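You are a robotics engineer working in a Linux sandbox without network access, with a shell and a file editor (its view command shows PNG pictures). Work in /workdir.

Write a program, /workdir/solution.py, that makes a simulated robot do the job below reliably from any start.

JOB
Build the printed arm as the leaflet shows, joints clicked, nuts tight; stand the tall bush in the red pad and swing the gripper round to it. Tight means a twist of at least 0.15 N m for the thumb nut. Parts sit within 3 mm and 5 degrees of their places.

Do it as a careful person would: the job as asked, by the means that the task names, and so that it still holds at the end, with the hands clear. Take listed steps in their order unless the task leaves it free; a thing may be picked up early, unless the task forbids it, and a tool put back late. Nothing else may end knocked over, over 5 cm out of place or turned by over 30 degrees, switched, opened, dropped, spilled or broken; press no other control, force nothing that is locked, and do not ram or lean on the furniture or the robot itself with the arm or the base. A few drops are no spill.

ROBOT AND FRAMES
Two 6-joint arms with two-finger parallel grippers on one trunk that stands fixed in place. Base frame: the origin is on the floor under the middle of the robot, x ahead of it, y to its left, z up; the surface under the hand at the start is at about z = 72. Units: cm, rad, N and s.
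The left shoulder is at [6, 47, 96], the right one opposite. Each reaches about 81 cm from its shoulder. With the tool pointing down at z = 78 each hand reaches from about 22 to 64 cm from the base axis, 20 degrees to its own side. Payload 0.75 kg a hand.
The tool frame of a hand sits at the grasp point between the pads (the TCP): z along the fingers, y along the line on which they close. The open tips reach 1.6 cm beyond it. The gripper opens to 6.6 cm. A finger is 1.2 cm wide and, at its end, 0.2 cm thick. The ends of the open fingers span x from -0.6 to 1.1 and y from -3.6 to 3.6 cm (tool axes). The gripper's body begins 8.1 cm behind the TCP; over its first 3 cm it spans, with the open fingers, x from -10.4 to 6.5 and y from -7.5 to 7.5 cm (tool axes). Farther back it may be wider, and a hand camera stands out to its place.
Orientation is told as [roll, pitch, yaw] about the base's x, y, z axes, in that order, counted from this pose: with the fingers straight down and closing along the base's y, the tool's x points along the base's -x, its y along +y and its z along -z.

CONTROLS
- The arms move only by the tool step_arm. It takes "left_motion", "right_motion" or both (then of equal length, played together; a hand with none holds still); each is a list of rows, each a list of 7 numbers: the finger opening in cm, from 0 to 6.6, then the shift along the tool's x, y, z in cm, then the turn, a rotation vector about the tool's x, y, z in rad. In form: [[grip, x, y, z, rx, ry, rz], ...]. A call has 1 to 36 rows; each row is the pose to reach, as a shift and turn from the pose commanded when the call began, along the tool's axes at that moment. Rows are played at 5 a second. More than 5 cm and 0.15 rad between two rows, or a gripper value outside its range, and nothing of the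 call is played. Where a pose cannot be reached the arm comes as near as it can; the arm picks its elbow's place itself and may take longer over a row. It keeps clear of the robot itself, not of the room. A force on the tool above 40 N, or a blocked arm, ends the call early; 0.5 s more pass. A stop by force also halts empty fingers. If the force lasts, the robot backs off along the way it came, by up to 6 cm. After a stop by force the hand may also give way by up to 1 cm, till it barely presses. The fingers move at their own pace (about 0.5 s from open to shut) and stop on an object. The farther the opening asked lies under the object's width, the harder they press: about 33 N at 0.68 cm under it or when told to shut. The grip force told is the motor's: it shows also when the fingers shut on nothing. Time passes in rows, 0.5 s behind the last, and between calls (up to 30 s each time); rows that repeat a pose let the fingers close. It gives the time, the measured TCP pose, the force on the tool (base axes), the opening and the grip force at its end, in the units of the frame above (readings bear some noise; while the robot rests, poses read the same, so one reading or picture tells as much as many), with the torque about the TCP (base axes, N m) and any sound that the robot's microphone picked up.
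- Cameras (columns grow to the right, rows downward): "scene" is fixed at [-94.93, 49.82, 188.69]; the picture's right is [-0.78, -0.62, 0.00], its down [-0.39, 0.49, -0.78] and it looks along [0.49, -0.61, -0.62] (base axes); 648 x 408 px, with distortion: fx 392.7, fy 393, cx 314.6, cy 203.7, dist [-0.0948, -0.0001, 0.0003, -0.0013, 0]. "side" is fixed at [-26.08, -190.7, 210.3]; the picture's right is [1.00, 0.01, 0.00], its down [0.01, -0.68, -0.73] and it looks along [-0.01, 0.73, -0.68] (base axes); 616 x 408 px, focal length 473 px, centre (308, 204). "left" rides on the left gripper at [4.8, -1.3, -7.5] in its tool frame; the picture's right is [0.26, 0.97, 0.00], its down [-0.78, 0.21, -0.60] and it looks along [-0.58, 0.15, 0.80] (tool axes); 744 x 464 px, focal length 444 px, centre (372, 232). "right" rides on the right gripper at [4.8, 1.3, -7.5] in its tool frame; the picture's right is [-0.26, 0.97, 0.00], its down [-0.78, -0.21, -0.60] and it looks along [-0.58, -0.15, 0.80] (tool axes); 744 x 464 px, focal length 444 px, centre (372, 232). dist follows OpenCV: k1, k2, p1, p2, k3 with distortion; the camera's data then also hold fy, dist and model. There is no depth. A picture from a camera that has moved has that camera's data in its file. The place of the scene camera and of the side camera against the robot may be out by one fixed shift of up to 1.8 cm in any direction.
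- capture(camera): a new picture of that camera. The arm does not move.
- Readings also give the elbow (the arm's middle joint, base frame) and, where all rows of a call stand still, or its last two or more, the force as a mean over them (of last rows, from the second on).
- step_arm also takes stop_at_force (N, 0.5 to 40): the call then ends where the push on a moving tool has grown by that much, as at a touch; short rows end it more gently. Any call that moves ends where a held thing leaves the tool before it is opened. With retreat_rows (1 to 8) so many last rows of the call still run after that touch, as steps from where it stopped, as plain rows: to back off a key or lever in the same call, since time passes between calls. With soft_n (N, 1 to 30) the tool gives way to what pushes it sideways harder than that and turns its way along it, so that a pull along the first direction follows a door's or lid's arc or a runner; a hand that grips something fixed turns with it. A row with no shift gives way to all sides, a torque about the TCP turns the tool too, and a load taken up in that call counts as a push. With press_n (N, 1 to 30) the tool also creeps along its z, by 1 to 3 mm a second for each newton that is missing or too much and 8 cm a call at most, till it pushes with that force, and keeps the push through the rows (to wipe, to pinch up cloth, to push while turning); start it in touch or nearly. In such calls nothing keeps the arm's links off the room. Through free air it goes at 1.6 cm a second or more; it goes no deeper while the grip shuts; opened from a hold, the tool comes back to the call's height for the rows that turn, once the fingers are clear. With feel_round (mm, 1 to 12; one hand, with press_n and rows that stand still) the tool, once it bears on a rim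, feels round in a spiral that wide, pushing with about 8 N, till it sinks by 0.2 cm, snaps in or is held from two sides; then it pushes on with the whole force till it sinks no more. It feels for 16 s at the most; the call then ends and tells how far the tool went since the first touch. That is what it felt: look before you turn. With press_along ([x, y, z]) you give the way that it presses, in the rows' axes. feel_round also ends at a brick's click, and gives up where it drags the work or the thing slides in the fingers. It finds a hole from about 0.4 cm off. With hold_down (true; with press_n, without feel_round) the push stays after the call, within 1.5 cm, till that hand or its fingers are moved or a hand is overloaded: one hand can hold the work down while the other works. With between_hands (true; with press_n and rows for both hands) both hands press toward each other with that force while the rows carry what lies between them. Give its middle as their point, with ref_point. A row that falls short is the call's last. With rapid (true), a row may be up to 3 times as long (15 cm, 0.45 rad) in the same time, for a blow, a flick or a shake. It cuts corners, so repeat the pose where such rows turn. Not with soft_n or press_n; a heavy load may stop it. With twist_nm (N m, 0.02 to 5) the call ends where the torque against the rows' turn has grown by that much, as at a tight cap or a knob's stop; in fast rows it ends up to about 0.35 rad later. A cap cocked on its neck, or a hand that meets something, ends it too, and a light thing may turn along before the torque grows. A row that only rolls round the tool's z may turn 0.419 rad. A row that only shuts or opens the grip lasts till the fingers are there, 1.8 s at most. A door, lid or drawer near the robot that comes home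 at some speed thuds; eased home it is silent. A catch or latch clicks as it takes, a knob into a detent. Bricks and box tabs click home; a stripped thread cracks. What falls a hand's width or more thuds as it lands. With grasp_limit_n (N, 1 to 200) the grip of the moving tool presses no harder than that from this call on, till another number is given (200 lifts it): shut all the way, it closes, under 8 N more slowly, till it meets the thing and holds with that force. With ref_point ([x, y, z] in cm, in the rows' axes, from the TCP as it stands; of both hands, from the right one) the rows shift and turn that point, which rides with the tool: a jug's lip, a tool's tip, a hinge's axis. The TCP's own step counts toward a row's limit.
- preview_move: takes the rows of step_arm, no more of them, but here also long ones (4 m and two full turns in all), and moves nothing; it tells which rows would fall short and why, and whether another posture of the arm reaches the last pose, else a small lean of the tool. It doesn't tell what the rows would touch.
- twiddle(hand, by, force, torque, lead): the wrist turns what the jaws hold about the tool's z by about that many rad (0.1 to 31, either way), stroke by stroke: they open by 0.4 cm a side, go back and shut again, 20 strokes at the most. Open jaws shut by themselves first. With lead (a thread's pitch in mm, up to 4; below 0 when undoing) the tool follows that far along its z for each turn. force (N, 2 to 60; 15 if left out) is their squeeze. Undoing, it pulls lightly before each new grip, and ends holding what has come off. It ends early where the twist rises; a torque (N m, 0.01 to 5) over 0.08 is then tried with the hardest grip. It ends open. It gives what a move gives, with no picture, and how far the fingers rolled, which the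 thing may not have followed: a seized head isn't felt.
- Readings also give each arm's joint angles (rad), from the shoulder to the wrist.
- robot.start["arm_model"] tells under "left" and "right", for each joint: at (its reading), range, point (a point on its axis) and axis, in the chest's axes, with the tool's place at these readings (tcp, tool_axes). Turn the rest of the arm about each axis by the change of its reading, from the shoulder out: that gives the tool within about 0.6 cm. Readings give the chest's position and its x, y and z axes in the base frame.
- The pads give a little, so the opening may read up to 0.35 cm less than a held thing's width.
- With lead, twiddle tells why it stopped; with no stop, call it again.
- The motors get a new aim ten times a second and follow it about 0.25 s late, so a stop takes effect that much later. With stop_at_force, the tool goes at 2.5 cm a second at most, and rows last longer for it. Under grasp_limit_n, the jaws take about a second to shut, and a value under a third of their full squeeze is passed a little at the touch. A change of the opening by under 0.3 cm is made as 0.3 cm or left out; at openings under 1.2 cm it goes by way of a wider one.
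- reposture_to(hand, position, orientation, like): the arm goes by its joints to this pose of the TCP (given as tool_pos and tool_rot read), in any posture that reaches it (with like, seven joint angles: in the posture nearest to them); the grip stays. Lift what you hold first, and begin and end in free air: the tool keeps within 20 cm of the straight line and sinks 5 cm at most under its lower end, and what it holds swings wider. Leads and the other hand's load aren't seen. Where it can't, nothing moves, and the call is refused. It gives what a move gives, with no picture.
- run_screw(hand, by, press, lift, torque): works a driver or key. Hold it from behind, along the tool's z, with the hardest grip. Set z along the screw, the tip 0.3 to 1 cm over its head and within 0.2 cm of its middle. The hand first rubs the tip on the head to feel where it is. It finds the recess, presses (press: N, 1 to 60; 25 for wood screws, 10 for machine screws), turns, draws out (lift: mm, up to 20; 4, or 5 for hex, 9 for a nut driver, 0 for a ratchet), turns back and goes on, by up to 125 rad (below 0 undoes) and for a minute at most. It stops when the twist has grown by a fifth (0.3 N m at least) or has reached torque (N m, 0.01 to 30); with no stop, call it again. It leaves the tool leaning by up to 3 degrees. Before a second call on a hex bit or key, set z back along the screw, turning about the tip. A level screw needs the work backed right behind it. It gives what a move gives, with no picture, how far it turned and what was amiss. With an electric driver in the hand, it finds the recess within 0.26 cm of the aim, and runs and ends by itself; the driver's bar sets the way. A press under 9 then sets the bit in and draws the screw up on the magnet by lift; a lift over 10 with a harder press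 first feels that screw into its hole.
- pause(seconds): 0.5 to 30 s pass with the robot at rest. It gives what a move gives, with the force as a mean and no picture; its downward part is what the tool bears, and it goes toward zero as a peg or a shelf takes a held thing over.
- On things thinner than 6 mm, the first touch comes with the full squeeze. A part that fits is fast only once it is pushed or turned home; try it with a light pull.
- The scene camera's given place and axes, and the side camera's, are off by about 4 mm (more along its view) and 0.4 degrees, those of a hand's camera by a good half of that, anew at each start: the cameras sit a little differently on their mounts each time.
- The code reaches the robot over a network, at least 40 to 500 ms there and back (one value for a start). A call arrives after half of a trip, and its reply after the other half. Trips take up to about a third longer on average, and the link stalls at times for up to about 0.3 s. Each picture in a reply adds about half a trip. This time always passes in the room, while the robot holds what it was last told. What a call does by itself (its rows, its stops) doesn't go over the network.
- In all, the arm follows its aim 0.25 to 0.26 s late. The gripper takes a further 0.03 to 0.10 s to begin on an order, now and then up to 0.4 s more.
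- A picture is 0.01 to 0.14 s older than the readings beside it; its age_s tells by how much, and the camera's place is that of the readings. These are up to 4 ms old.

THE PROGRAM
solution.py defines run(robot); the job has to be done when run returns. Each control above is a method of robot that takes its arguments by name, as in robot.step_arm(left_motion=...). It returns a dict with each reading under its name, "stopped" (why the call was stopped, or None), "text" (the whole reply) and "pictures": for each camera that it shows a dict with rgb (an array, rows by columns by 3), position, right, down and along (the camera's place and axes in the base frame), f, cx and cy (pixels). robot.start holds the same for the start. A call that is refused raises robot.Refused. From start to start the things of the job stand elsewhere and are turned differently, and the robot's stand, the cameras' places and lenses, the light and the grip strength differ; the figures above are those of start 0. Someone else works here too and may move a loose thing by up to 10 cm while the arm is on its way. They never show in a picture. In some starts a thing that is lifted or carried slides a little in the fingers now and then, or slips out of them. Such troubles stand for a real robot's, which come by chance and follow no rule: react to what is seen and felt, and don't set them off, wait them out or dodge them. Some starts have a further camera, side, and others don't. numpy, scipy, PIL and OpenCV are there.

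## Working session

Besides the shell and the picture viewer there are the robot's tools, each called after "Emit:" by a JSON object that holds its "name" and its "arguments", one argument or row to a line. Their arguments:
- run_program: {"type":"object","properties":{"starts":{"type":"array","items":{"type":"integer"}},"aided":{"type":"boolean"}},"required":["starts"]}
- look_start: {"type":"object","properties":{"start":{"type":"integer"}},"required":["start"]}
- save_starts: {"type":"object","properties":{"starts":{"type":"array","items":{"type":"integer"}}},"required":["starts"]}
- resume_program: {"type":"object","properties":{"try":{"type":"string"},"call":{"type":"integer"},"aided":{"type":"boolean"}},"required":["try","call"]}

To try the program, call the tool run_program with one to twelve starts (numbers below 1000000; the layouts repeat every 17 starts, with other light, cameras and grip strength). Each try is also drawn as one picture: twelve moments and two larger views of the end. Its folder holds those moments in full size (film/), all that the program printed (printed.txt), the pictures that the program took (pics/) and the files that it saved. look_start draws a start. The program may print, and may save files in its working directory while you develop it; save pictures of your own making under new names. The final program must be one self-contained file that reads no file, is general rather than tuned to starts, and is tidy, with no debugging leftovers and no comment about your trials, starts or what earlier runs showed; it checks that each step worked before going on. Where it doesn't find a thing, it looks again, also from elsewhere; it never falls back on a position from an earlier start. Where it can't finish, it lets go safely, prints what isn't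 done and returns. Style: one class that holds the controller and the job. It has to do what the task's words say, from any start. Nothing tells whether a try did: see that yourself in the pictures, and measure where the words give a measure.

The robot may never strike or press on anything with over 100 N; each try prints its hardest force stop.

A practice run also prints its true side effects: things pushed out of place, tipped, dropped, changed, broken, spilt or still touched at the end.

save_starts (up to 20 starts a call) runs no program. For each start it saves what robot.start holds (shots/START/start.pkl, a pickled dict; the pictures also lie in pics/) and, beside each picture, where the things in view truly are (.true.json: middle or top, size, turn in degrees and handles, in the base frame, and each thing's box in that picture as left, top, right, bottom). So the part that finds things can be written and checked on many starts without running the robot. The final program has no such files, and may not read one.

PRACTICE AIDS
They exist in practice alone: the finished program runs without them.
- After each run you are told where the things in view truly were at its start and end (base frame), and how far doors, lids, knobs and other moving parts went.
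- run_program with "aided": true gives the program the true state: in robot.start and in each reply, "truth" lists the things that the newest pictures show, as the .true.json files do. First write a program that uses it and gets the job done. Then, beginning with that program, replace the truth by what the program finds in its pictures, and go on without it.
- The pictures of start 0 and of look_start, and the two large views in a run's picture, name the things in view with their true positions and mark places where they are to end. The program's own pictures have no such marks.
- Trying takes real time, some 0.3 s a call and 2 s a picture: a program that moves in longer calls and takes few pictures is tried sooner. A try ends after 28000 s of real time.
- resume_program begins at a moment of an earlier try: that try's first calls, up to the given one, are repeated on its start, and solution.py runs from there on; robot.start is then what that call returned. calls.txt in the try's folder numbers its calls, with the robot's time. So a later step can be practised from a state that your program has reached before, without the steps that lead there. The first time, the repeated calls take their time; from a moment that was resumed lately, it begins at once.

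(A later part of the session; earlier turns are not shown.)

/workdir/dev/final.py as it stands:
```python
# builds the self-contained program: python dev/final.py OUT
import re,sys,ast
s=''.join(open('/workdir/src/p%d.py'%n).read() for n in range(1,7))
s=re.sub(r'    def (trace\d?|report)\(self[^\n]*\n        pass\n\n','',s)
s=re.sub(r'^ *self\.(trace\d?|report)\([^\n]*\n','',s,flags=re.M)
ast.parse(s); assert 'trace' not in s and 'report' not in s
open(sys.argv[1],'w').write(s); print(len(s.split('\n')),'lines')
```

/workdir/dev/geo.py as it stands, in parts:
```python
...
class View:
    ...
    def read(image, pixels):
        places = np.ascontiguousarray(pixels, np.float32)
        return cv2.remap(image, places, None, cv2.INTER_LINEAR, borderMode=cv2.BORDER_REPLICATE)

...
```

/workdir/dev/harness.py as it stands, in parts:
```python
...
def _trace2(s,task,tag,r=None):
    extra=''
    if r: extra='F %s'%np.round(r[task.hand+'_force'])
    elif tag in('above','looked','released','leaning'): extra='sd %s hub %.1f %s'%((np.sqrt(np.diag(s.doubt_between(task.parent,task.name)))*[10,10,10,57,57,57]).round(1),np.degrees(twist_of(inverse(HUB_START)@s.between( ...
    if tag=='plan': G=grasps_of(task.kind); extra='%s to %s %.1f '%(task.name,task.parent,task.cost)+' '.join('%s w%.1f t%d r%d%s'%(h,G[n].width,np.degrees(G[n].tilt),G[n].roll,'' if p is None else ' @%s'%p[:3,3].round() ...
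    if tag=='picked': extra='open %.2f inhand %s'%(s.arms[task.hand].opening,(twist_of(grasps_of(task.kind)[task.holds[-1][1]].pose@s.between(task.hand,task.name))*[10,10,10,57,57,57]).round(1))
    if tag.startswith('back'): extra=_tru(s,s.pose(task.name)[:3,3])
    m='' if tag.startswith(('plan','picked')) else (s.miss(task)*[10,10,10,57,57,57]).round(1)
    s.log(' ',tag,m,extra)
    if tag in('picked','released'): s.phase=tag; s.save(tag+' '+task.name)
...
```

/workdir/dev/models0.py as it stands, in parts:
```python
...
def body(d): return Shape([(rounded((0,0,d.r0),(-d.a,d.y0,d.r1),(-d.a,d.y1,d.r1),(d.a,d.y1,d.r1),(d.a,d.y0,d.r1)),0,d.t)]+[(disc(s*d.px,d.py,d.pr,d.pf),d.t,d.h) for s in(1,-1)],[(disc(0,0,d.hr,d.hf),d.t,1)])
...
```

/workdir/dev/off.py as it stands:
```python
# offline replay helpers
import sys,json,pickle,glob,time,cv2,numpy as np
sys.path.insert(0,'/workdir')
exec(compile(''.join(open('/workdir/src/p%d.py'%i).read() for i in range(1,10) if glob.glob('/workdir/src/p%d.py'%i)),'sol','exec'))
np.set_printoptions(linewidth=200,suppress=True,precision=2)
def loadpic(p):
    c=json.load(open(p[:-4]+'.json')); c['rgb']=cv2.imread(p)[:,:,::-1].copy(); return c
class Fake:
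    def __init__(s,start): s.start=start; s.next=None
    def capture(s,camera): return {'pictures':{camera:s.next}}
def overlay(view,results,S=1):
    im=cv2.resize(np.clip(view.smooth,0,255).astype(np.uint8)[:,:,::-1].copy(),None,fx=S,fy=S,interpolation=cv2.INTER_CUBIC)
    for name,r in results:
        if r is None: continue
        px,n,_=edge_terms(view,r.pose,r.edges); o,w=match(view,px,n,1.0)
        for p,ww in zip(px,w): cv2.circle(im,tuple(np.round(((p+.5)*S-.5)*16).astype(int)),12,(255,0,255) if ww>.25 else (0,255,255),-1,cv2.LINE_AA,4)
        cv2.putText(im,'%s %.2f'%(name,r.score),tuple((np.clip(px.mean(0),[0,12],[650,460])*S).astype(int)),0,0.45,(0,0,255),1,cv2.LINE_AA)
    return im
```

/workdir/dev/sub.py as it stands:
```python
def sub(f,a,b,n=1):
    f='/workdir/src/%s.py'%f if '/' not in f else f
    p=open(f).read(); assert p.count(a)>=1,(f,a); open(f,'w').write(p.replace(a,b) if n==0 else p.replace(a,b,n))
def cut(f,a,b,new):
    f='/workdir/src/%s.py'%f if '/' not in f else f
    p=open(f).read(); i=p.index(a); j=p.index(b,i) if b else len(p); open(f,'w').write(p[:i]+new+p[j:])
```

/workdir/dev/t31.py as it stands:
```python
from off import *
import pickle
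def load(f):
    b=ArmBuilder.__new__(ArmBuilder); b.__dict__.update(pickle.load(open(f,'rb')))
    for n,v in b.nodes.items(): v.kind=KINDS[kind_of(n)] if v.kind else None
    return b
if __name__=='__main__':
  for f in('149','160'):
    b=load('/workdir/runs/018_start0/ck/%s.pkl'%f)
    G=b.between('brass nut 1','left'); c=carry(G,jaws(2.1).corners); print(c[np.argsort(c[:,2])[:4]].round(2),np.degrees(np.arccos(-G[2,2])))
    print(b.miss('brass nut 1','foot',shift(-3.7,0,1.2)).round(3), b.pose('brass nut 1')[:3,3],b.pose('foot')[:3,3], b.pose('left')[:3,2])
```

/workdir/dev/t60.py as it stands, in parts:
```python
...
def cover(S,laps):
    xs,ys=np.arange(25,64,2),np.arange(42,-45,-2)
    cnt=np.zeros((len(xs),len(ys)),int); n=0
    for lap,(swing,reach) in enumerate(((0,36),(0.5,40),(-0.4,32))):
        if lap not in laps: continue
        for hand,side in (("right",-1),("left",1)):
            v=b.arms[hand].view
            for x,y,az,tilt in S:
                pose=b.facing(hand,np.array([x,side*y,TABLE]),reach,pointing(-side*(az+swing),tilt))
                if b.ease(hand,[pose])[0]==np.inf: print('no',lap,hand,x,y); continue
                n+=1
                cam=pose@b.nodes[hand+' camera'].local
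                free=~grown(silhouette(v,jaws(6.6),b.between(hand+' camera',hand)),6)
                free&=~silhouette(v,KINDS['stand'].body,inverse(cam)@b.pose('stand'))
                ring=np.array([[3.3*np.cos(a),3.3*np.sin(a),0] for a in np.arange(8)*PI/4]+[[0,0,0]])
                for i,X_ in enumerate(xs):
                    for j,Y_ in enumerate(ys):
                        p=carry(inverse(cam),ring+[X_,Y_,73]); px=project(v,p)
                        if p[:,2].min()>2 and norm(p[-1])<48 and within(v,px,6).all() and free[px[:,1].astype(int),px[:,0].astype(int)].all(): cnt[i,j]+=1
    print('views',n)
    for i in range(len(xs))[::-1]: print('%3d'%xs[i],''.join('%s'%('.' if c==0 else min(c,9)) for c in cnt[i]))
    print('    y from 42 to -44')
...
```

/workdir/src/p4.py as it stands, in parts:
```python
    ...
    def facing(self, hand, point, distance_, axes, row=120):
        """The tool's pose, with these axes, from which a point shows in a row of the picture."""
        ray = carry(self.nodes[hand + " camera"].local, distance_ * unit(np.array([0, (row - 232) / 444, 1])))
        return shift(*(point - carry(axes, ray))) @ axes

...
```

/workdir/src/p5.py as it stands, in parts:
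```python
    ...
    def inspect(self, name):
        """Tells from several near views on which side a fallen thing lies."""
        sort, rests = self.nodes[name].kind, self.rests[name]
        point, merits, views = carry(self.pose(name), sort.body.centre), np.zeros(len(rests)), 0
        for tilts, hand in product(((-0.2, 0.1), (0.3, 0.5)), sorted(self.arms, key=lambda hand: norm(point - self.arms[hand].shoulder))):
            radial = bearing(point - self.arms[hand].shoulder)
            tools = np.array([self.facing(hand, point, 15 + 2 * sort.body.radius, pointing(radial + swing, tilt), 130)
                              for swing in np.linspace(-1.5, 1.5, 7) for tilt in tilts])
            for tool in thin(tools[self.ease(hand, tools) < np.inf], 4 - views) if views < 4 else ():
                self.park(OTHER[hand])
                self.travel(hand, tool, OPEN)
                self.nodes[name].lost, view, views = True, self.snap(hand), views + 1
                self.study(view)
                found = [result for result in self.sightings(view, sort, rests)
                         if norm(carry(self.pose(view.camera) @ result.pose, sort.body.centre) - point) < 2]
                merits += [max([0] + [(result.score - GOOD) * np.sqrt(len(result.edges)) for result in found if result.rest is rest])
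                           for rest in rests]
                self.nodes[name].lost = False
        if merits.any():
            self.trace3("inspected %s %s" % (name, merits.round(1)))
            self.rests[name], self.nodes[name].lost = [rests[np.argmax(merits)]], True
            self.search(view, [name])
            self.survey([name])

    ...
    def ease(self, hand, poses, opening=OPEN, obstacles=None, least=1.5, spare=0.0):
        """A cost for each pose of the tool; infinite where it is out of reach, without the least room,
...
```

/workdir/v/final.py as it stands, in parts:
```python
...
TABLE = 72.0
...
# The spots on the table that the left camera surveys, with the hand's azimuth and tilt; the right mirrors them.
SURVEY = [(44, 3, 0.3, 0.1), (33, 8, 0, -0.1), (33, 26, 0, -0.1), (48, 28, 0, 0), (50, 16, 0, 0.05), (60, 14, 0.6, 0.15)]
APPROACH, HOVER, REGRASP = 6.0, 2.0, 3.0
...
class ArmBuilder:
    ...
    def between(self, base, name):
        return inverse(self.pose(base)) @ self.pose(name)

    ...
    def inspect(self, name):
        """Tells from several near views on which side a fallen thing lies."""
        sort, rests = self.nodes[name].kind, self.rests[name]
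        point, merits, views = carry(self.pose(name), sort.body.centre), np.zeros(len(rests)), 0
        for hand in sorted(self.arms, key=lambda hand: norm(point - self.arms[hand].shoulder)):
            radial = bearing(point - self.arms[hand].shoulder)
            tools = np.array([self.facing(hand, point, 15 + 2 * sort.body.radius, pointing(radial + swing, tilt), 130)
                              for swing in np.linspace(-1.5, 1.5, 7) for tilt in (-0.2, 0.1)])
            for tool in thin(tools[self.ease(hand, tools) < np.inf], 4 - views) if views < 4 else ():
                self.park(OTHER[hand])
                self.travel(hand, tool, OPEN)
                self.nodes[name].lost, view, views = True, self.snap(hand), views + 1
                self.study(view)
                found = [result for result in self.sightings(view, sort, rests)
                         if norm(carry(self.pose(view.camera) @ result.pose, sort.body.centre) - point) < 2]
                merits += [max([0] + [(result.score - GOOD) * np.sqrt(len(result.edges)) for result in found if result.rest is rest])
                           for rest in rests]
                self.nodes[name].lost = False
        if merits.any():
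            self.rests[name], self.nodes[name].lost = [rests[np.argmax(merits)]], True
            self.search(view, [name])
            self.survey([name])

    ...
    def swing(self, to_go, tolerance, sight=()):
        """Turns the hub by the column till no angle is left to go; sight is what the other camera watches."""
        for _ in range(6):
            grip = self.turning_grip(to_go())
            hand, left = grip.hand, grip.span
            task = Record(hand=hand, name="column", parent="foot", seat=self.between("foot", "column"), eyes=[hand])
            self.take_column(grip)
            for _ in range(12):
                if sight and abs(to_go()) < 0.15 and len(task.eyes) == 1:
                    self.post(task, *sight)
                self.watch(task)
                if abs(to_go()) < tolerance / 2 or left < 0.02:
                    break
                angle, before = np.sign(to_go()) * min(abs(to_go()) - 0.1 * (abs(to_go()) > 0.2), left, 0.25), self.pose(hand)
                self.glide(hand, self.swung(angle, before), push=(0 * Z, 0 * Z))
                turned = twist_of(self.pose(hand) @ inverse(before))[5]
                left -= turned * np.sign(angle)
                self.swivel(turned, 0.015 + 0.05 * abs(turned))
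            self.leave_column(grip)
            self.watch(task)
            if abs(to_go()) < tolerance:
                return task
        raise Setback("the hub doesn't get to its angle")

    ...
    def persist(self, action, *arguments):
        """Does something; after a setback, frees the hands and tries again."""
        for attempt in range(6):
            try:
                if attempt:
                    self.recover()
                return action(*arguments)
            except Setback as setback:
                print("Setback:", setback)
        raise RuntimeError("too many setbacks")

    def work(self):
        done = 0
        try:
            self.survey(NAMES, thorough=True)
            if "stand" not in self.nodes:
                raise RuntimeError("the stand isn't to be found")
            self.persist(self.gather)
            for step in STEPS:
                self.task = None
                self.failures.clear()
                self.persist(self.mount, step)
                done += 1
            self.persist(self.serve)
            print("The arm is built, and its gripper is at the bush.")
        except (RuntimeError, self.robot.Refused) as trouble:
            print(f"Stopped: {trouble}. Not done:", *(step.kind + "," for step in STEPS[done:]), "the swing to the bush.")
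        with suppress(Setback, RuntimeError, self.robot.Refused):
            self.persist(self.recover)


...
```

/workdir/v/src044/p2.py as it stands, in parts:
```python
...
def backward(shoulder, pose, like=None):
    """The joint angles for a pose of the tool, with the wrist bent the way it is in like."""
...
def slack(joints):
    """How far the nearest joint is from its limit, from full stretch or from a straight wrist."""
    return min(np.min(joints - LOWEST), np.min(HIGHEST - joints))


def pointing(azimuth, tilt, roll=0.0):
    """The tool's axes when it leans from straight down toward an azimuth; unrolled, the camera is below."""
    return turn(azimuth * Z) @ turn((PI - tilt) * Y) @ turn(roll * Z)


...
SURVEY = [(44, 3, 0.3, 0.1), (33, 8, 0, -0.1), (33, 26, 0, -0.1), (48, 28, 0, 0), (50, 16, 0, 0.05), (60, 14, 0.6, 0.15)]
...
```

```bash
cd /workdir/dev && sed -i "s/free&=~silhouette(v,KINDS\['stand'\].body,inverse(cam)@b.pose('stand'))/free\&=~(silhouette(v,KINDS['stand'].body,inverse(cam)@b.pose('stand'))>0)/" t60.py && python t60.py "SURVEY+[(26,4,0,-0.25),(28,36,0,-0.2)]"
```

```text
views 12
 63 111122233333322111....112233223333332221111.
 61 .1112223333332211......1123322333333222111..
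 59 .111111233332221........12322223333211111...
 57 ..1111122344322..........4432234432211111...
 55 ...122222333244...........53442333222221....
 53 ..1222222333333...........423333322222221...
 51 111222332443332...........22333343233221111.
 49 121222233343332...........222333433322211111
 47 112333234444332...........32233444432233211.
 45 .133333344454212..........2112454443333331.1
 43 1123333333223222222332.....22232233333332111
 41 1113222112223222222234.....22222221122221111
 39 ....11111111.111122332.....111.11111111....1
 37 ....11111111.11111111......11..1111111......
 35 ....11111111.11111111.11.1111..1111111......
 33 ...111111111111111111111111111.11111111.....
 31 ....22221111121111111221111111111112222.....
 29 1111222222111111111.....11111111122222111111
 27 1111122111111111...........11111111122111111
 25 111...111111...................111111...1111
    y from 42 to -44
views 36
 63 22345556777776543211112235667787677655443221
 61 1234776776788654211..11235778899667767642211
 59 1343566798898764........35779999878766534211
 57 234456678899976..........7899999988766344321
 55 333467679998795...........999978998766643331
 53 134666679988884...........879888899666654312
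 51 345667999998887...........787888999996655332
 49 343667899999987...........886899999986643333
 47 334567799999888...........988889999976654332
 45 13556688988987682.........576789889886655312
 43 2234568878655447998894.....74455677786543222
 41 2225476547655455878788.....55445674566432221
 39 1223555555543455457976.....55434555555532212
 37 2213455554534554433454.....45443445555331122
 35 221144444444354333333443.3334434444444311222
 33 11122344444432333333333333333224444443211111
 31 .11134443333333333322432333332333334443111..
 29 111124444322113333211.1123333112234444111111
 27 11111332122221221.1111111.123112221233111111
 25 111111111111111.............1111111111111111
    y from 42 to -44
views 16
 63 111122233333322111....112233223333332221111.
 61 .1112223333332211......1123322333333222111..
 59 .111111233332221........12322223333211111...
 57 ..1111122344322..........4432234432211111...
 55 ...233322333244...........53442333223331....
 53 112333333443333...........623333433333332111
 51 222333443543333...........434333443443322221
 49 232333344443443...........333443444433322222
 47 223444345545443...........433445455433443221
 45 1244444454465323..........322356445444444212
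 43 2234444443224333334552.....33342234444443222
 41 2224333222223333334456.....33322222233332222
 39 111122221111.222234554.....222.1111222211112
 37 111122221111.122222332.....22..1111222111111
 35 111122211111.12222233233.2222..1111222111111
 33 111222211111111222233332222211.1111122211111
 31 1111333211111212222234422222111111123331111.
 29 22223332221111112221222122211111122233222221
 27 22222332111111121111222111111111111233222222
 25 222112321111...1111222221111...1111232112222
    y from 42 to -44
views 48
 63 22345556777776543211112235667787677655443221
 61 1234876776788654211..11235778899667767742211
 59 2454666798898764........35779999878766645321
 57 345566678899976..........7899999988766455432
 55 444688779998795...........999978998777854442
 53 356887789998884...........989888999777876534
 51 567888999998899...........999988999997877554
 49 565888999999999...........998999999997865555
 47 667899999999999...........999999999998987654
 45 36889899999999892.........898999999998988634
 43 4567889999877669999994.....96677899998876544
 41 4558799879877888999999.....88767897888765543
 39 3556877777766888799999.....88866777777865534
 37 5546777766756787777998.....78665666777664444
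 35 554476656666467677788898.7667546556666644554
 33 44455666666443467778878777764334666666544443
 31 34446766554434467776798677754334455667644432
 29 44445786643322456765666567654223346687444442
 27 44444665233332344355777553434223332566444443
 25 44444443112222223335565533322222211344444443
    y from 42 to -44
```

```bash
cd /workdir/dev && cat > t61.py <<'E'
from t31 import *
b=load('/workdir/runs/044_start115/ck/78.pkl')
for lap,(swing,reach) in enumerate(((0,36),(0.5,40),(-0.4,32))):
    for hand,side in (("right",-1),("left",1)):
        for x,y,az,tilt in SURVEY[1:3]+[(26,4,0,-0.25),(28,36,0,-0.2)]:
            pose=b.facing(hand,np.array([x,side*y,TABLE]),reach,pointing(-side*(az+swing),tilt))
            q=backward(b.arms[hand].shoulder,pose)
            print(lap,hand,x,y,pose[:3,3].round(1),q.round(2),round(slack(q),2),b.ease(hand,[pose]).round(2))
E
python t61.py; sed -n 1,110p ../src/p2.py
```

```text
0 right 33 8 [27.  -5.8 98.5] [1.06 0.41 1.26 0.09 1.52 1.06] 0.58 [0.61]
0 right 33 26 [ 27.  -23.8  98.5] [ 0.79 -0.07  1.91  0.07  1.37  0.77] 0.73 [0.54]
0 right 26 4 [24.1 -1.8 99.1] [1.1  0.55 1.03 0.22 1.68 1.11] 0.42 [0.73]
0 right 28 36 [ 24.7 -33.8  98.9] [ 0.53 -0.28  2.12  0.1   1.48  0.51] 0.62 [0.59]
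0 left 33 8 [27.1  5.8 98.6] [-1.06  0.41  1.26 -0.09  1.53 -1.05] 0.57 [0.59]
0 left 33 26 [27.1 23.8 98.6] [-0.79 -0.07  1.91 -0.07  1.38 -0.77] 0.72 [0.53]
0 left 26 4 [24.1  1.8 99.2] [-1.1   0.55  1.02 -0.22  1.69 -1.11] 0.41 [0.69]
0 left 28 36 [24.8 33.8 99. ] [-0.53 -0.28  2.12 -0.1   1.48 -0.51] 0.62 [0.57]
1 right 33 8 [ 25.5  -9.1 102.3] [1.07 0.29 1.31 0.05 1.63 0.57] 0.47 [0.68]
1 right 33 26 [ 25.5 -27.1 102.3] [ 0.78 -0.19  1.91  0.03  1.52  0.27] 0.58 [0.61]
1 right 26 4 [ 22.6  -2.9 103. ] [1.15 0.57 0.85 0.16 1.91 0.69] 0.19 [1.31]
1 right 28 36 [ 23.2 -35.6 102.8] [ 0.57 -0.37  2.06  0.01  1.64  0.07] 0.46 [0.69]
1 left 33 8 [ 25.6   9.1 102.4] [-1.07  0.29  1.3  -0.05  1.63 -0.57] 0.47 [0.65]
1 left 33 26 [ 25.6  27.1 102.4] [-0.78 -0.19  1.91 -0.03  1.52 -0.27] 0.58 [0.59]
1 left 26 4 [ 22.6   2.8 103.1] [-1.15  0.58  0.84 -0.16  1.92 -0.69] 0.18 [1.29]
1 left 28 36 [ 23.3  35.6 103. ] [-0.57 -0.37  2.06 -0.01  1.65 -0.07] 0.45 [0.66]
2 right 33 8 [29.2 -4.4 94.6] [1.03 0.48 1.27 0.1  1.41 1.41] 0.69 [0.56]
2 right 33 26 [ 29.2 -22.4  94.6] [0.76 0.03 1.93 0.1  1.23 1.12] 0.87 [0.5]
2 right 26 4 [25.4 -1.8 95.1] [1.07 0.51 1.22 0.25 1.44 1.43] 0.66 [0.57]
2 right 28 36 [ 26.3 -33.3  95. ] [ 0.47 -0.22  2.2   0.16  1.29  0.81] 0.8 [0.52]
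2 left 33 8 [29.3  4.4 94.8] [-1.03  0.48  1.26 -0.1   1.41 -1.41] 0.69 [0.54]
2 left 33 26 [29.3 22.4 94.8] [-0.76  0.03  1.93 -0.1   1.23 -1.12] 0.87 [0.49]
2 left 26 4 [25.5  1.8 95.2] [-1.06  0.51  1.22 -0.25  1.45 -1.43] 0.65 [0.55]
2 left 28 36 [26.4 33.3 95.1] [-0.47 -0.22  2.2  -0.16  1.3  -0.81] 0.8 [0.52]
# ------------------------------------------------------------------ the robot

UPPER_ARM, FOREARM, HAND, ELBOW_SET = 30.594, 30.0, 19.97, 0.1974
TIP = np.array([0.34, 0.0, 1.61])
LOWEST = np.array([-2.9, -1.7, 0.42, -2.95, 0.2, -2.95])
HIGHEST = np.array([2.9, 1.21, 3.0, 2.95, 2.1, 2.95])
ARM_ERRORS = np.r_[np.full(6, 0.035), 0, 0.025, 0.025, 0.02, 0.02, 0]
WANDER = np.array([0.2, 0.2, 0.2, 0.01, 0.01, 0.01])
MOUNT = np.array([0.14, 0.14, 0.3, 0.004, 0.004, 0.004])
FRICTION = np.array([0.0025, 0.012, 0.007, 0.0015, 0.002, 0.002])
STIFFNESS = np.array([7500, 28000, 28000, 4500, 8000, 1000])
DROOP = np.array([0, -0.008, -0.003, 0, -0.004, 0])
STRETCHED = np.array([0, 0.9, 1, 0, 1, 0])
BENDS = np.array([0, 0, 3, 0, 1, 0])
WAIST_TORQUE = 860.0
TRAVEL = np.array([1, 1, 1, 0.6, 0.6, 0.6])
JAW_HULLS = [block((-0.15, 0.83), (0, 0.25), [1.61]) + block((-2.25, 2.05), (0.56, 2.72), [-4.3]),
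             block((-2.25, 2.3), (0.5, 2.7), [-4.3]) + block((-2.9, 2.8), (0.5, 2.9), (-5.2, -8.1))]
JAW_LINES = [((-0.14, 0, 1.614), (0.83, 0, 1.614)), ((-0.14, 0, 1.614), (-1.784, 0.441, -3)),
             ((0.83, 0.25, 1.614), (1.778, 2.179, -3))]
PLATFORM = solid(hulls=[block((10, 21), (-64, 64), (74, 84))])
LINK = solid(hulls=[block((-3.2, 3.2), (-3.2, 3.2), (-FOREARM, 3.2))])


def spins(angles, axis):
    poses = np.tile(HERE, (len(angles), 1, 1))
    poses[:, :3, :3] = Rotation.from_rotvec(np.outer(angles, axis)).as_matrix()
    return poses


def chain(shoulder, joints):
    """For a stack of joint angles, the frames behind each of the six joints, and the tool's."""
    q = np.atleast_2d(joints).T
    waist = shift(*shoulder) @ spins(q[0], Z)
    upper = waist @ spins(q[1] + ELBOW_SET, Y)
    elbow = upper @ shift(z=UPPER_ARM) @ spins(q[2] - ELBOW_SET, Y)
    fore = elbow @ shift(z=FOREARM) @ spins(q[3], Z)
    wrist = fore @ spins(q[4], Y)
    hand = wrist @ spins(q[5], Z)
    return waist, upper, elbow, fore, wrist, hand, hand @ shift(z=HAND)


def forward(shoulder, joints):
    return chain(shoulder, joints)[-1][0]


def jacobian(shoulder, joints):
    """The twist in the base frame for a turn of each joint, as columns."""
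    frames = [pose[0] for pose in chain(shoulder, joints)]
    axes = [pose[:3, column] for pose, column in zip(frames, (2, 1, 1, 2, 1, 2))]
    return np.array([np.r_[np.cross(pose[:3, 3], axis), axis] for pose, axis in zip(frames, axes)]).T


def levers(shoulder, joints):
    """How hard the hand's weight pulls on each joint, from -1 to 1."""
    columns = jacobian(shoulder, joints)
    middle = carry(forward(shoulder, joints), -10 * Z)
    return (columns[2] + np.cross(columns[3:].T, middle)[:, 2]) / [60, 60, 40, 10, 10, 10]


def tool_reading(reply, hand):
    pose = shift(*reply[hand + "_tool_pos"])
    pose[:3, :3] = Rotation.from_euler("xyz", reply[hand + "_tool_rot"]).as_matrix() * [-1, 1, -1]
    return pose


def joint_reading(reply, hand):
    side = -1 if hand == "left" else 1
    return np.delete(reply[hand + "_joint angles"], 2) * [side, 1, 1, side, 1, side]


def densify(corners, step):
    """Joint angles along straight lines through corners."""
    corners = np.array(corners)
    legs = [np.linspace(a, b, 2 + int(norm((b - a) * TRAVEL) / step))[1:] for a, b in zip(corners, corners[1:])]
    return np.concatenate([corners[:1], *legs])


def backward(shoulder, pose, like=None):
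    """The joint angles for a pose of the tool, with the wrist bent the way it is in like."""
    x, y, z = pose[:3, 3] - HAND * pose[:3, 2] - shoulder
    span = np.clip(norm([x, y, z]), 10, UPPER_ARM + FOREARM - 1e-3)
    lean, waist = np.arctan2(np.hypot(x, y), z), np.arctan2(y, x)
    upper = lean - np.arccos((UPPER_ARM ** 2 + span ** 2 - FOREARM ** 2) / (2 * UPPER_ARM * span))
    fore = lean + np.arccos((FOREARM ** 2 + span ** 2 - UPPER_ARM ** 2) / (2 * FOREARM * span))
    rest = (turn(waist * Z) @ turn(fore * Y))[:3, :3].T @ pose[:3, :3]
    wrist = np.array([bearing(rest[:, 2]), np.arccos(np.clip(rest[2, 2], -1, 1)), np.arctan2(rest[2, 1], -rest[2, 0])])
    if like is not None:
        both = [like[3:] + wrap(angles - like[3:]) for angles in (wrist, wrist * [1, -1, 1] + [PI, 0, PI])]
        wrist = min(both, key=lambda angles: norm(angles - like[3:]))
    return np.r_[waist, upper - ELBOW_SET, fore - upper + ELBOW_SET, wrist]


def along(shoulder, poses, like):
    """The joint angles for a path of poses that starts near like."""
    path = [like]
    for pose in poses:
        path.append(backward(shoulder, pose, path[-1]))
    return np.array(path[1:])


def slack(joints):
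    """How far the nearest joint is from its limit, from full stretch or from a straight wrist."""
    return min(np.min(joints - LOWEST), np.min(HIGHEST - joints))


def pointing(azimuth, tilt, roll=0.0):
    """The tool's axes when it leans from straight down toward an azimuth; unrolled, the camera is below."""
    return turn(azimuth * Z) @ turn((PI - tilt) * Y) @ turn(roll * Z)
```

```bash
cd /workdir/dev && cat t57.py; python - <<'E'
from sub import *
sub('p2',"SURVEY = [(44, 3, 0.3, 0.1), (33, 8, 0, -0.1), (33, 26, 0, -0.1), (48, 28, 0, 0), (50, 16, 0, 0.05), (60, 14, 0.6, 0.15)]",
"SURVEY = [(44, 3, 0.3, 0.1), (33, 8, 0, -0.1), (26, 5, 0, -0.25), (33, 26, 0, -0.1), (28, 36, 0, -0.2),\n          (48, 28, 0, 0), (50, 16, 0, 0.05), (60, 14, 0.6, 0.15)]")
sub('p5',"""        for tilts, hand in product(((-0.2, 0.1), (0.3, 0.5)), sorted(self.arms, key=lambda hand: norm(point - self.arms[hand].shoulder))):
""","""        hands = sorted(self.arms, key=lambda hand: norm(point - self.arms[hand].shoulder))
        for (reach, *tilts), hand in product(((15, -0.2, 0.1), (15, 0.3, 0.5), (26, 0.25, 0.4)), hands):
""")
sub('p5',"self.facing(hand, point, 15 + 2 * sort.body.radius,","self.facing(hand, point, reach + 2 * sort.body.radius,")
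sub('p6',"            except Setback as setback:","            except (Setback, self.robot.Refused) as setback:")
sub('p6',"        except (RuntimeError, self.robot.Refused) as trouble:","        except Exception as trouble:")
sub('p6',"        with suppress(Setback, RuntimeError, self.robot.Refused):","        with suppress(Exception):")
sub('p6',"""name="column", parent="foot", seat=self.between("foot", "column"), eyes=[hand])""","""name="column", parent="foot", eyes=[hand])""")
sub('/workdir/dev/harness.py',"m='' if tag.startswith(('plan','picked')) else","m='' if tag.startswith(('plan','picked')) or not hasattr(task,'seat') else")
E
cd /workdir; python dev/final.py v/fin.py; python - <<'E'
import ast,re,collections
s=open('/workdir/v/fin.py').read(); t=ast.parse(s)
words=collections.Counter(re.findall(r'[A-Za-z_]\w*',s))
for n in ast.walk(t):
    if isinstance(n,(ast.FunctionDef,ast.ClassDef)) and words[n.name]<2: print('unused def',n.name)
for n in t.body:
    if isinstance(n,ast.Assign):
        for x in ast.walk(n.targets[0]):
            if isinstance(x,ast.Name) and words[x.id]<2: print('unused const',x.id)
    if isinstance(n,(ast.Import,ast.ImportFrom)):
        for a in n.names:
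            if words[(a.asname or a.name).split('.')[0]]<2: print('unused import',a.name)
for f in ast.walk(t):
    if isinstance(f,ast.FunctionDef):
        st={x.id for x in ast.walk(f) if isinstance(x,ast.Name) and isinstance(x.ctx,ast.Store)}|{a.arg for a in f.args.args}
        ld={x.id for x in ast.walk(f) if isinstance(x,ast.Name) and isinstance(x.ctx,ast.Load)}|{x.target.id for x in ast.walk(f) if isinstance(x,ast.AugAssign) and isinstance(x.target,ast.Name)}
        if st-ld-{'_','self'}: print(f.name,st-ld)
at=collections.Counter(x.attr for x in ast.walk(t) if isinstance(x,ast.Attribute) and isinstance(x.ctx,ast.Load))
print({x.attr for x in ast.walk(t) if isinstance(x,ast.Attribute) and isinstance(x.ctx,ast.Store) and not at[x.attr]})
print({k.arg for x in ast.walk(t) if isinstance(x,ast.Call) and getattr(x.func,'id','') in('Record','amended') for k in x.keywords if k.arg and not at[k.arg]})
print(max(len(l) for l in s.split('\n')), sum(len(l)>140 for l in s.split('\n')))
print([l for l in s.split('\n') if '#' in l and '---' not in l])
E
```

```text
from t31 import *
b=load('/workdir/runs/044_start106/ck/581.pkl'); b.lose('bracket')
for r in (5.4,1.3):
 for point in ([72.3,11.9,75],[76,20,75],[70,0,74],[62,-2,73],[60,5,73],[62,-12,73],[45,0,73]):
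  point=np.array(point,float); out=[]
  for ts,hand in product(((-.2,.1),(.3,.5)),('left','right')):
    radial=bearing(point-b.arms[hand].shoulder)
    tools=np.array([b.facing(hand,point,15+2*r,pointing(radial+s,t),130) for s in np.linspace(-1.5,1.5,7) for t in ts])
    out.append(int((b.ease(hand,tools)<np.inf).sum()))
  print(r,point,out)
2258 lines
unused def run
unused def __init__
set()
set()
150 6
["# Where a thing can be gripped: x, y, the height of the fingertips' lowest corner, the direction in", '# which the jaws close (None: any), the width, a cost, and a turn of the whole grip about the y axis.', "# The leaflet's steps: a part, what it goes on, its seat there, how far above the seat it comes free,", '# the hardest push that it gets (over FIRM if it clicks home), and the heights and directions in which it is slid over sharp ledges.', "# The spots on the table that the left camera surveys, with the hand's azimuth and tilt; the right mirrors them."]
```

```bash
cd /workdir && sed -n 1,477p src/p1.py
```

```text
"""Build the printed arm, stand the bush in the red pad and swing the gripper round to it.

Units are cm, rad and N. A pose is a 4x4 matrix; a twist is a shift and a turn, six numbers.
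One Kalman filter holds the poses of all things and the errors of both arms. It is fed by
matching the edges of solid models in the pictures of the two hand cameras.
"""
from collections import Counter
from contextlib import suppress
from copy import copy
from functools import lru_cache
from itertools import product, takewhile
from types import SimpleNamespace as Record

import cv2
import numpy as np
from numpy.linalg import norm
from scipy.linalg import block_diag
from scipy.ndimage import binary_fill_holes
from scipy.optimize import lsq_linear
from scipy.spatial import ConvexHull
from scipy.spatial.transform import Rotation

X, Y, Z = np.eye(3)
HERE = np.eye(4)
PI = np.pi
TABLE = 72.0
OPEN = 6.6
OTHER = {"left": "right", "right": "left"}


# ------------------------------------------------------------------ rigid motions

def turn(vector):
    pose = np.eye(4)
    pose[:3, :3] = cv2.Rodrigues(np.asarray(vector, float))[0]
    return pose


def shift(x=0.0, y=0.0, z=0.0):
    pose = np.eye(4)
    pose[:3, 3] = x, y, z
    return pose


def frame(x, y, z, origin):
    pose = shift(*origin)
    pose[:3, :3] = Rotation.from_matrix(np.array([x, y, z]).T).as_matrix()
    return pose


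def inverse(pose):
    return np.linalg.inv(pose)


def carry(pose, points):
    """Points moved by one pose, or by each of a stack of poses."""
    origin = pose[..., None, :3, 3] if pose.ndim > 2 else pose[:3, 3]
    return np.asarray(points, float) @ np.swapaxes(pose[..., :3, :3], -1, -2) + origin


def pose_of(twist):
    return shift(*twist[:3]) @ turn(twist[3:])


def twist_of(pose):
    return np.r_[pose[:3, 3], Rotation.from_matrix(pose[:3, :3]).as_rotvec()]


def adjoint(pose):
    """The matrix that takes a twist in a pose's own axes to the frame that the pose counts from."""
    axes = pose[:3, :3]
    return np.block([[axes, np.cross(pose[:3, 3], axes.T).T], [np.zeros((3, 3)), axes]])


def blend(first, last, share):
    return first @ pose_of(share * twist_of(inverse(first) @ last))


def bearing(vector):
    return np.arctan2(vector[1], vector[0])


def wrap(angle):
    return (angle + PI) % (2 * PI) - PI


def unit(vectors):
    return vectors / (norm(vectors, axis=-1, keepdims=True) + 1e-12)


def thin(items, most):
    """At most so many of the items, evenly picked."""
    return items if len(items) <= most else items[np.linspace(0, len(items) - 1, most).astype(int)]


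# ------------------------------------------------------------------ solids

def rounded(*circles):
    """The outline round circles (x, y, radius) that are given anticlockwise."""
    circles = np.array(circles, float)
    gap = np.roll(circles, -1, 0) - circles
    normal = np.arctan2(gap[:, 1], gap[:, 0]) - np.arccos(-gap[:, 2] / np.hypot(gap[:, 0], gap[:, 1]))
    points = []
    for (x, y, radius), start, end in zip(circles, np.roll(normal, 1), normal):
        span = (end - start) % (2 * PI)
        angles = start + np.linspace(0, span, int(span / 0.27) + 2 if radius else 1)
        points += [(x + radius * np.cos(a), y + radius * np.sin(a)) for a in angles]
    return np.array(points)


def box(x0, x1, y0, y1, r=0.0):
    return rounded((x1 - r, y0 + r, r), (x1 - r, y1 - r, r), (x0 + r, y1 - r, r), (x0 + r, y0 + r, r))


def disc(x, y, radius, flat=None):
    """A circle; with flat, a D that is cut off so far above its middle."""
    if flat is None:
        angles = np.arange(20) * PI / 10
    else:
        cut = np.arccos(flat / radius)
        angles = PI / 2 + np.linspace(cut, 2 * PI - cut, 16)
    return np.c_[x + radius * np.cos(angles), y + radius * np.sin(angles)]


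def block(xs, ys, zs):
    return list(product(xs, ys, zs))


def spread(start, end, spacing):
    count = max(1, round(norm(end - start) / spacing))
    return start + (np.arange(count)[:, None] + 0.5) / count * (end - start)


def edge(start, end, first, second, smooth=False, pose=HERE):
    """Rows along an edge: point, direction, the normals of its two faces, and whether it is smooth."""
    start, end = carry(pose, [start, end])
    points = spread(start, end, 0.17)
    rest = np.r_[unit(end - start), pose[:3, :3] @ first, pose[:3, :3] @ second, smooth]
    return np.c_[points, np.tile(rest, (len(points), 1))]


def sides(outline, level):
    """The start, end and outward normal of each side of an outline that lies at a level."""
    ring = np.c_[outline, np.full(len(outline), level)]
    ahead = np.roll(ring, -1, 0)
    return ring, ahead, np.cross(unit(ahead - ring), Z)


def solid(prisms=(), holes=(), plain=(), hulls=(), marks=()):
    """A rigid body of convex pieces.

    prisms are (outline, bottom, top[, pose]); their edges are looked for in pictures, and so are
    the rims of holes (outline, level, side) and the marks (start, end, normal). plain prisms and
    hulls (lists of corners) only take up room.
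    """
    pieces, edges = [np.array(corners, float) for corners in hulls], [np.zeros((0, 13))]
    for number, (outline, bottom, top, *pose) in enumerate([*prisms, *plain]):
        pose = pose[0] if pose else HERE
        (low, low_next, normals), (high, high_next, _) = sides(outline, bottom), sides(outline, top)
        pieces.append(carry(pose, np.r_[low, high]))
        for i, normal in enumerate(normals if number < len(prisms) else ()):
            edges += [edge(low[i], low_next[i], -Z, normal, False, pose),
                      edge(high[i], high_next[i], Z, normal, False, pose),
                      edge(low[i], high[i], normals[i - 1], normal, normals[i - 1] @ normal > 0.9, pose)]
    planes, skin = [], []
    for corners in pieces:
        hull = ConvexHull(corners)
        planes.append(hull.equations[np.unique(hull.equations.round(4) + 0.0, axis=0, return_index=True)[1]])
        pairs = {tuple(sorted(pair)) for a, b, c in hull.simplices for pair in ((a, b), (b, c), (a, c))}
        skin += [corners] + [spread(corners[a], corners[b], 0.3) for a, b in sorted(pairs)]
    corners, skin = np.concatenate(pieces), np.concatenate(skin)
    centre = (corners.min(0) + corners.max(0)) / 2
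    radius = norm(corners - centre, axis=1).max()
    grid = np.floor(skin / np.clip(radius / 12, 0.3, 1.0))
    body = Record(pieces=pieces, corners=corners, centre=centre, radius=radius, planes=np.concatenate(planes),
                  starts=np.cumsum([0] + [len(p) for p in planes[:-1]]),
                  skin=skin[np.unique(grid, axis=0, return_index=True)[1]])
    edges = np.concatenate(edges)
    rims = [edge(a, b, side * Z, side * Z) for outline, level, side in holes for a, b, _ in zip(*sides(outline, level))]
    lines = [edge(a, b, normal, normal) for a, b, normal in marks]
    body.edges = np.concatenate([edges[real_edges(body, edges)], *rims, *lines])
    return body


def real_edges(body, edges):
    """False for the seams between pieces and for edges that are buried."""
    point, first, second = edges[:, :3], 0.03 * edges[:, 6:9], 0.03 * edges[:, 9:12]
    square = (np.abs(np.sum(first * second, 1)) < 2e-4)[:, None]
    steps = first - second * square, second - first * square, first + second
    a, b, c = (distance(body, point + step) < -1e-3 for step in steps)
    return ~(a | b) | (c & (a != b))


def distance(body, points):
    """A lower bound of each point's distance from a body; below zero inside it."""
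    heights = points @ body.planes[:, :3].T + body.planes[:, 3]
    return np.maximum.reduceat(heights, body.starts, axis=-1).min(-1)


def gaps(first, poses, second, enough):
    """The room between two bodies for a stack of poses of the first in the second's frame."""
    room = np.full(len(poses), float(enough))
    for body, other, placed in ((first, second, poses), (second, first, inverse(poses))):
        near = np.flatnonzero(distance(other, carry(placed, [body.centre])[:, 0]) < body.radius + enough)
        points = carry(placed[near], body.skin)
        low, high = other.corners.min(0) - enough, other.corners.max(0) + enough
        which, index = np.nonzero(np.all((points > low) & (points < high), -1))
        np.minimum.at(room, near[which], distance(other, points[which, index]))
    return room


def hides(body, points, eye, margin=0.0):
    """Whether a body stands between the eye and each point; all count in the body's frame."""
    hidden = np.zeros(len(points), bool)
    sight = unit(points - eye)
    near = np.flatnonzero(norm(np.cross(sight, body.centre - eye), axis=1) < body.radius + margin)
    height = points[near] @ body.planes[:, :3].T + body.planes[:, 3] - margin
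    rise = body.planes[:, :3] @ eye + body.planes[:, 3] - margin - height
    crossing = -height / np.where(np.abs(rise) < 1e-9, 1e-9, rise)
    enter = np.maximum.reduceat(np.where(rise < 0, crossing, -np.inf), body.starts, axis=1)
    leave = np.minimum.reduceat(np.where(rise >= 0, crossing, np.inf), body.starts, axis=1)
    least = 0.06 / norm(eye - points[near], axis=1, keepdims=True)
    hidden[near] = np.any(np.maximum(enter, least) < np.minimum(leave, 1), 1)
    return hidden


def outline_from(body, eye, most):
    """The edge rows of a body that show from a point in its frame."""
    edges = body.edges
    sight = unit(eye - edges[:, :3])
    first, second = np.sum(sight * edges[:, 6:9], 1) > 0, np.sum(sight * edges[:, 9:12], 1) > 0
    facing = np.where(edges[:, 12] > 0, first != second, first | second)
    edges = thin(edges[facing & (np.abs(np.sum(sight * edges[:, 3:6], 1)) < 0.95)], most)
    return edges[~hides(body, edges[:, :3] + 0.008 * (edges[:, 6:9] + edges[:, 9:12]), eye)]


# ------------------------------------------------------------------ pictures

FEWEST = 15
HUES = {"table": (0, 0), "cream": (0.26, 0), "grey": (0.22, 0.18), "blue": (-0.22, 0.7),
        "orange": (0.8, -0.58), "brass": (0.42, -0.95), "red": (1.3, 0.15), "olive": (0.1, -0.7)}


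def view_of(picture):
    """A picture made ready for matching: its edges, and its colours judged against the table's."""
    smooth = cv2.GaussianBlur(np.asarray(picture["rgb"], np.float32), (0, 0), 0.9)
    gx, gy = (cv2.Scharr(smooth, cv2.CV_32F, *order, scale=1 / 32) for order in ((1, 0), (0, 1)))
    tensor = np.dstack([np.einsum("ijk,ijk->ij", a, b) for a, b in ((gx, gx), (gx, gy), (gy, gy))])
    return Record(smooth=smooth, tensor=tensor, fields={}, colours=None, focus=picture["f"],
                  grain=max(0.6, float(np.sqrt(np.median(tensor[::3, ::3, 0] + tensor[::3, ::3, 2])))),
                  centre=np.array([picture["cx"], picture["cy"]]) - 0.5, size=np.array(smooth.shape[1::-1]),
                  told=frame(picture["right"], picture["down"], picture["along"], picture["position"]))


def colours_of(view):
    """A mask for each colour that the parts have."""
    if view.colours is None:
        light = view.smooth + 4
        hue = np.log(light[..., ::2] / light[..., 1:2])
        green = np.all(np.abs(hue - [-0.25, -0.17]) < [0.14, 0.14], -1) & (light[..., 1] > 50)
        enough = green.sum() > 3000
        hue -= np.median(hue[green], 0) if enough else np.float32([-0.23, -0.16])
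        level = np.median(light[..., 1][green]) if enough else 135
        nearest = np.argmin([(hue[..., 0] - a) ** 2 + (hue[..., 1] - b) ** 2 for a, b in HUES.values()], 0)
        masks = {name: nearest == number for number, name in enumerate(HUES)}
        dull = masks["table"] | masks["grey"] | masks["cream"]
        masks["black"] = (masks["grey"] & (light[..., 1] < 0.7 * level)) | (dull & (light[..., 1] < 0.3 * level))
        masks["cream"] |= light[..., 0] > 240
        masks["brass"] |= masks["olive"]
        masks["metal"] = masks["grey"] | masks["black"] | masks["brass"] | (dull & (light[..., 0] > 1.25 * level))
        masks["grey"] = (masks["grey"] & (light[..., 1] > 0.35 * level)) | (light[..., 2] > 240)
        view.colours = masks
    return view.colours


def project(view, points):
    """The pixels of points that are given in the camera's frame."""
    return view.centre + view.focus * points[..., :2] / np.maximum(points[..., 2:], 0.1)


def within(view, pixels, border=3):
    return np.all((pixels > border) & (pixels < view.size - 1 - border), -1)


def sample(view, image, pixels, *layer):
    column, row = np.moveaxis(np.clip(pixels + 0.5, 0, view.size - 1).astype(int), -1, 0)
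    return image[(*layer, row, column)]


def contrast(view, tensor, nx, ny):
    """How steep the picture is across a normal, and how clearly that is an edge (0 to 1)."""
    across = np.maximum(tensor[..., 0] * nx * nx + 2 * tensor[..., 1] * nx * ny + tensor[..., 2] * ny * ny, 0)
    along = np.maximum(tensor[..., 0] + tensor[..., 2] - across, 0)
    strength = np.maximum(np.sqrt(across) - 1.5 * np.sqrt(along) - 1.2 * view.grain, 0)
    return np.sqrt(across), strength / (strength + 3 * view.grain + 2)


def nearness(view, pixels, normals, reach=1):
    """For each pixel, whether an edge with about that normal runs within reach (0 to 1)."""
    if 0 not in view.fields:
        view.fields[0] = [contrast(view, view.tensor, float(np.cos(a)), float(np.sin(a)))[1] for a in np.arange(8) * PI / 8]
    if reach not in view.fields:
        patch = np.ones((2 * reach + 1, 2 * reach + 1))
        view.fields[reach] = np.array([cv2.GaussianBlur(cv2.dilate(a, patch), (0, 0), 0.5 + reach) for a in view.fields[0]])
    layer = np.round(np.arctan2(normals[..., 1], normals[..., 0]) * 8 / PI).astype(int) % 8
    return sample(view, view.fields[reach], pixels, layer)


def match(view, pixels, normals, blur):
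    """For each edge point, how far off along its normal the picture's edge is, and a weight."""
    steps = np.arange(-int(2.5 * blur) - 2, int(2.5 * blur) + 3.0)
    places = (pixels[:, None] + steps[:, None] * normals[:, None]).astype(np.float32)
    tensor = cv2.remap(view.tensor, places, None, cv2.INTER_LINEAR, borderMode=cv2.BORDER_REPLICATE)
    steep, clear = contrast(view, tensor, normals[:, :1], normals[:, 1:])
    before, here, after = steep[:, :-2], steep[:, 1:-1], steep[:, 2:]
    peak = (here >= before) & (here > after)
    offsets = steps[1:-1] + peak * 0.5 * (before - after) / np.minimum(before - 2 * here + after, -1e-6)
    likely = peak * clear[:, 1:-1] * np.exp(-0.5 * (offsets / blur) ** 2)
    best = np.argmax(likely, 1)[:, None]
    return np.take_along_axis(offsets, best, 1)[:, 0], np.take_along_axis(likely, best, 1)[:, 0]


def edge_terms(view, pose, edges):
    """Pixels and normals of the edges of a body at a pose in the camera's frame, and how far
    each would move along its normal for a twist of the body in its own axes."""
    points = carry(pose, edges[:, :3])
    plane = np.cross(points, edges[:, 3:6] @ pose[:3, :3].T)
    plane /= norm(plane[:, :2], axis=1, keepdims=True) + 1e-9
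    pull = (plane * view.focus / np.maximum(points[:, 2:], 1)) @ pose[:3, :3]
    return project(view, points), plane[:, :2], np.c_[pull, np.cross(edges[:, :3], pull)]


def information(pose, edges, rates, weights):
    """The information on a body's twist in weighted edges, and the matrix that turns their offsets into a pull.

    The edges' errors are alike for the most part, so there is a floor under what any number of them tells.
    """
    weighted = rates.T * weights * 2 / (1 + len(edges) / 60)
    middle = carry(pose, edges[:, :3].mean(0))
    axes = adjoint(inverse(pose) @ shift(*middle))
    floor = axes * np.square([0.01, 0.01, 0.003 * middle[2], 0.004, 0.004, 0.002]) @ axes.T
    weighted = np.linalg.solve(np.eye(6) + weighted @ rates @ floor, weighted)
    return weighted @ rates, weighted


def evidence(view, pose, edges, blur):
    """What a picture says of a twist of a body: information, pull, and how well the edges fit."""
    pixels, normals, rates = edge_terms(view, pose, edges)
    offsets, weights = match(view, pixels, normals, blur)
    info, pulling = information(pose, edges, rates, weights / blur ** 2)
    return info, pulling @ offsets, weights.mean()


def anchored(doubt, pose, point, sigma):
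    """What is left of the doubt in a body's pose when it is known where a point of it shows."""
    sight = unit(carry(pose, point))
    across = (np.eye(3) - np.outer(sight, sight)) @ pose[:3, :3] @ adjoint(shift(*-point))[:3]
    return doubt - doubt @ across.T @ np.linalg.solve(across @ doubt @ across.T + sigma ** 2 * np.eye(3), across @ doubt)


def best_twist(view, pose, edges, doubt):
    """Searches the three ways in which a body's outline is most in doubt."""
    pixels, normals, rates = edge_terms(view, pose, edges)
    values, vectors = np.linalg.eigh(doubt)
    root = vectors * np.sqrt(np.maximum(values, 0))
    _, sizes, ways = np.linalg.svd(rates @ root / np.sqrt(len(rates)), full_matrices=False)
    reach = 1 if sizes[0] < 10 else 3
    counts = np.minimum(np.ceil(3 * sizes[:3] / (1 + 0.8 * reach)), [30, 24, 5]).astype(int)
    grid = np.array(np.meshgrid(*[np.linspace(-3, 3, 2 * n + 1) for n in counts])).reshape(3, -1).T
    grid = grid[norm(grid, axis=1) < 3.3]
    flows = [project(view, carry(pose @ pose_of(0.01 * root @ way), edges[:, :3])) - pixels for way in ways[:3]]
    moved = np.float32(pixels) + np.tensordot(np.float32(grid), 100 * np.float32(flows), 1)
    merit = np.where(within(view, moved), nearness(view, moved, normals, reach), 0.2).mean(1)
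    return root @ ways[:3].T @ grid[np.argmax(merit - 0.008 * np.sum(grid ** 2, 1))]


def fit(view, pose, shown, doubt):
    """Fits a body to a picture, from a pose in the camera's frame that is in doubt by a covariance.

    shown gives the body's visible edges for a pose. The result holds the fitted pose, what the
    picture says of a twist from there, and a score from 0 to 1.
    """
    edges, twist = shown(pose), np.zeros(6)
    if len(edges) < FEWEST:
        return None
    rates = edge_terms(view, pose, edges)[2]
    scatter = np.sqrt(np.mean(np.sum(rates @ doubt * rates, 1)))
    if scatter > 1.5:
        twist = best_twist(view, pose, thin(edges, 90), doubt)
    for blur in (7, 5, 4, 3.5, 2.5, 2, 1.5, 1.2, 1, 1)[0 if scatter > 25 else 1 if scatter > 8 else 4:]:
        if blur in (4, 2.5, 1.2):
            edges = shown(pose @ pose_of(twist))
            if len(edges) < FEWEST:
                return None
        info, pull, _ = evidence(view, pose @ pose_of(twist), edges, blur)
        twist = doubt @ np.linalg.solve(np.eye(6) + info @ doubt, pull + info @ twist)
    info, pull, score = evidence(view, pose @ pose_of(twist), edges, 1)
    return Record(pose=pose @ pose_of(twist), info=info, pull=pull, score=score, edges=edges, scatter=scatter,
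                  surprise=np.sqrt(twist @ np.linalg.solve(doubt + 1e-10 * np.eye(6), twist)))


def tint(view, kind, poses):
    """For a stack of poses in the camera's frame: the share of a thing that is in sight, and the
    share of that which has the right colour (of its worst colour)."""
    shares, sighted = [], []
    for colour, points in kind.colours.items():
        pixels = project(view, carry(poses, points))
        sighted.append(within(view, pixels) & sample(view, view.free, pixels))
        right = sighted[-1] & sample(view, colours_of(view)[colour], pixels)
        shares.append((right.sum(1) + 0.5) / (sighted[-1].sum(1) + 0.5))
    return np.concatenate(sighted, 1).mean(1), np.min(shares, 0)


def on_end(kind, rest):
    """Whether a thing that rests so looks the same from all sides."""
    return kind.round and abs(rest[2, 2]) > 0.9


def guesses(view, camera, kind, rest, most=6):
    """Poses on the table at which a thing of a kind may rest, by colour first and then by edges."""
    step, colour = kind.step, next(iter(kind.colours))
    spot, inward = carry(rest, kind.spot), inverse(camera)
    ground = np.dstack(np.meshgrid(np.arange(18, 85, step), np.arange(-55, 55, step), TABLE + spot[2])).reshape(-1, 3)
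    pixels = project(view, carry(inward, ground))
    mask = binary_fill_holes(cv2.medianBlur(np.uint8(colours_of(view)[colour] & view.free & view.unclaimed), 5))
    ground = ground[within(view, pixels) & sample(view, mask, pixels) & (unit(ground - camera[:3, 3])[:, 2] < -0.55)]
    found = []
    for yaw in [0] if on_end(kind, rest) else np.linspace(0, 2 * PI, int(2 * PI * kind.body.radius / step / 1.5), endpoint=False):
        poses = np.tile(turn(yaw * Z) @ shift(*-spot) @ rest, (len(ground), 1, 1))
        poses[:, :3, 3] += ground
        poses = inward @ poses
        sighted, right = tint(view, kind, poses)
        passed = (sighted >= max(0.65, kind.sighted - 0.1)) & (right > 0.72)
        poses, right = poses[passed], right[passed]
        cells = np.floor(poses[:, :3, 3] / 8) @ [1, 100, 10000]
        for cell in np.unique(cells):
            group = poses[cells == cell]
            middle = group[len(group) // 2]
            edges = outline_from(kind.body, inverse(middle)[:3, 3], 90)
            if len(edges) < FEWEST:
                continue
            pixels = project(view, carry(group, edges[:, :3]))
            near = nearness(view, pixels, edge_terms(view, middle, edges)[1], 1 if step < 0.45 else 3)
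            merit = np.where(within(view, pixels) & sample(view, view.free, pixels), near, 0.25).mean(1)
            merit *= right[cells == cell]
            found += [(merit[i], group[i]) for i in np.argsort(-merit)[:4 if on_end(kind, rest) else 1]]
    best = []
    for _, pose in sorted(found, key=lambda guess: -guess[0]):
        corners = carry(pose, kind.body.corners)
        if len(best) < most and all(norm(corners - carry(p, kind.body.corners), axis=1).max() > 4 * step for p in best):
            best.append(pose)
    return best


def silhouette(view, body, pose):
    drawn = np.zeros(view.size[::-1], np.uint8)
    for corners in body.pieces:
        points = carry(pose, corners)
        if points[:, 2].min() > 0.5:
            cv2.fillConvexPoly(drawn, cv2.convexHull(np.int32(project(view, points).round())), 1)
    return drawn


def grown(drawn, margin):
    return cv2.dilate(drawn, np.ones((2 * margin + 1, 2 * margin + 1))) > 0


def stands_out(view, kind, pose):
    """Three shares: of a thing in clear sight, of its silhouette in its colours, and of bare table round it."""
    drawn, masks = silhouette(view, kind.body, pose), colours_of(view)
    inside = ~grown(1 - drawn, 2) & view.free
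    ring = grown(drawn, 5) & ~grown(drawn, 2)
    bare = ring & view.free & view.unclaimed
    coloured = np.any([masks[colour] for colour in kind.colours], 0)
    framed = within(view, project(view, carry(pose, kind.body.skin))).mean()
    return (framed * view.free[ring].sum() / (ring.sum() + 1), coloured[inside].sum() / (inside.sum() + 5),
            masks["table"][bare].sum() / (bare.sum() + 20))
```

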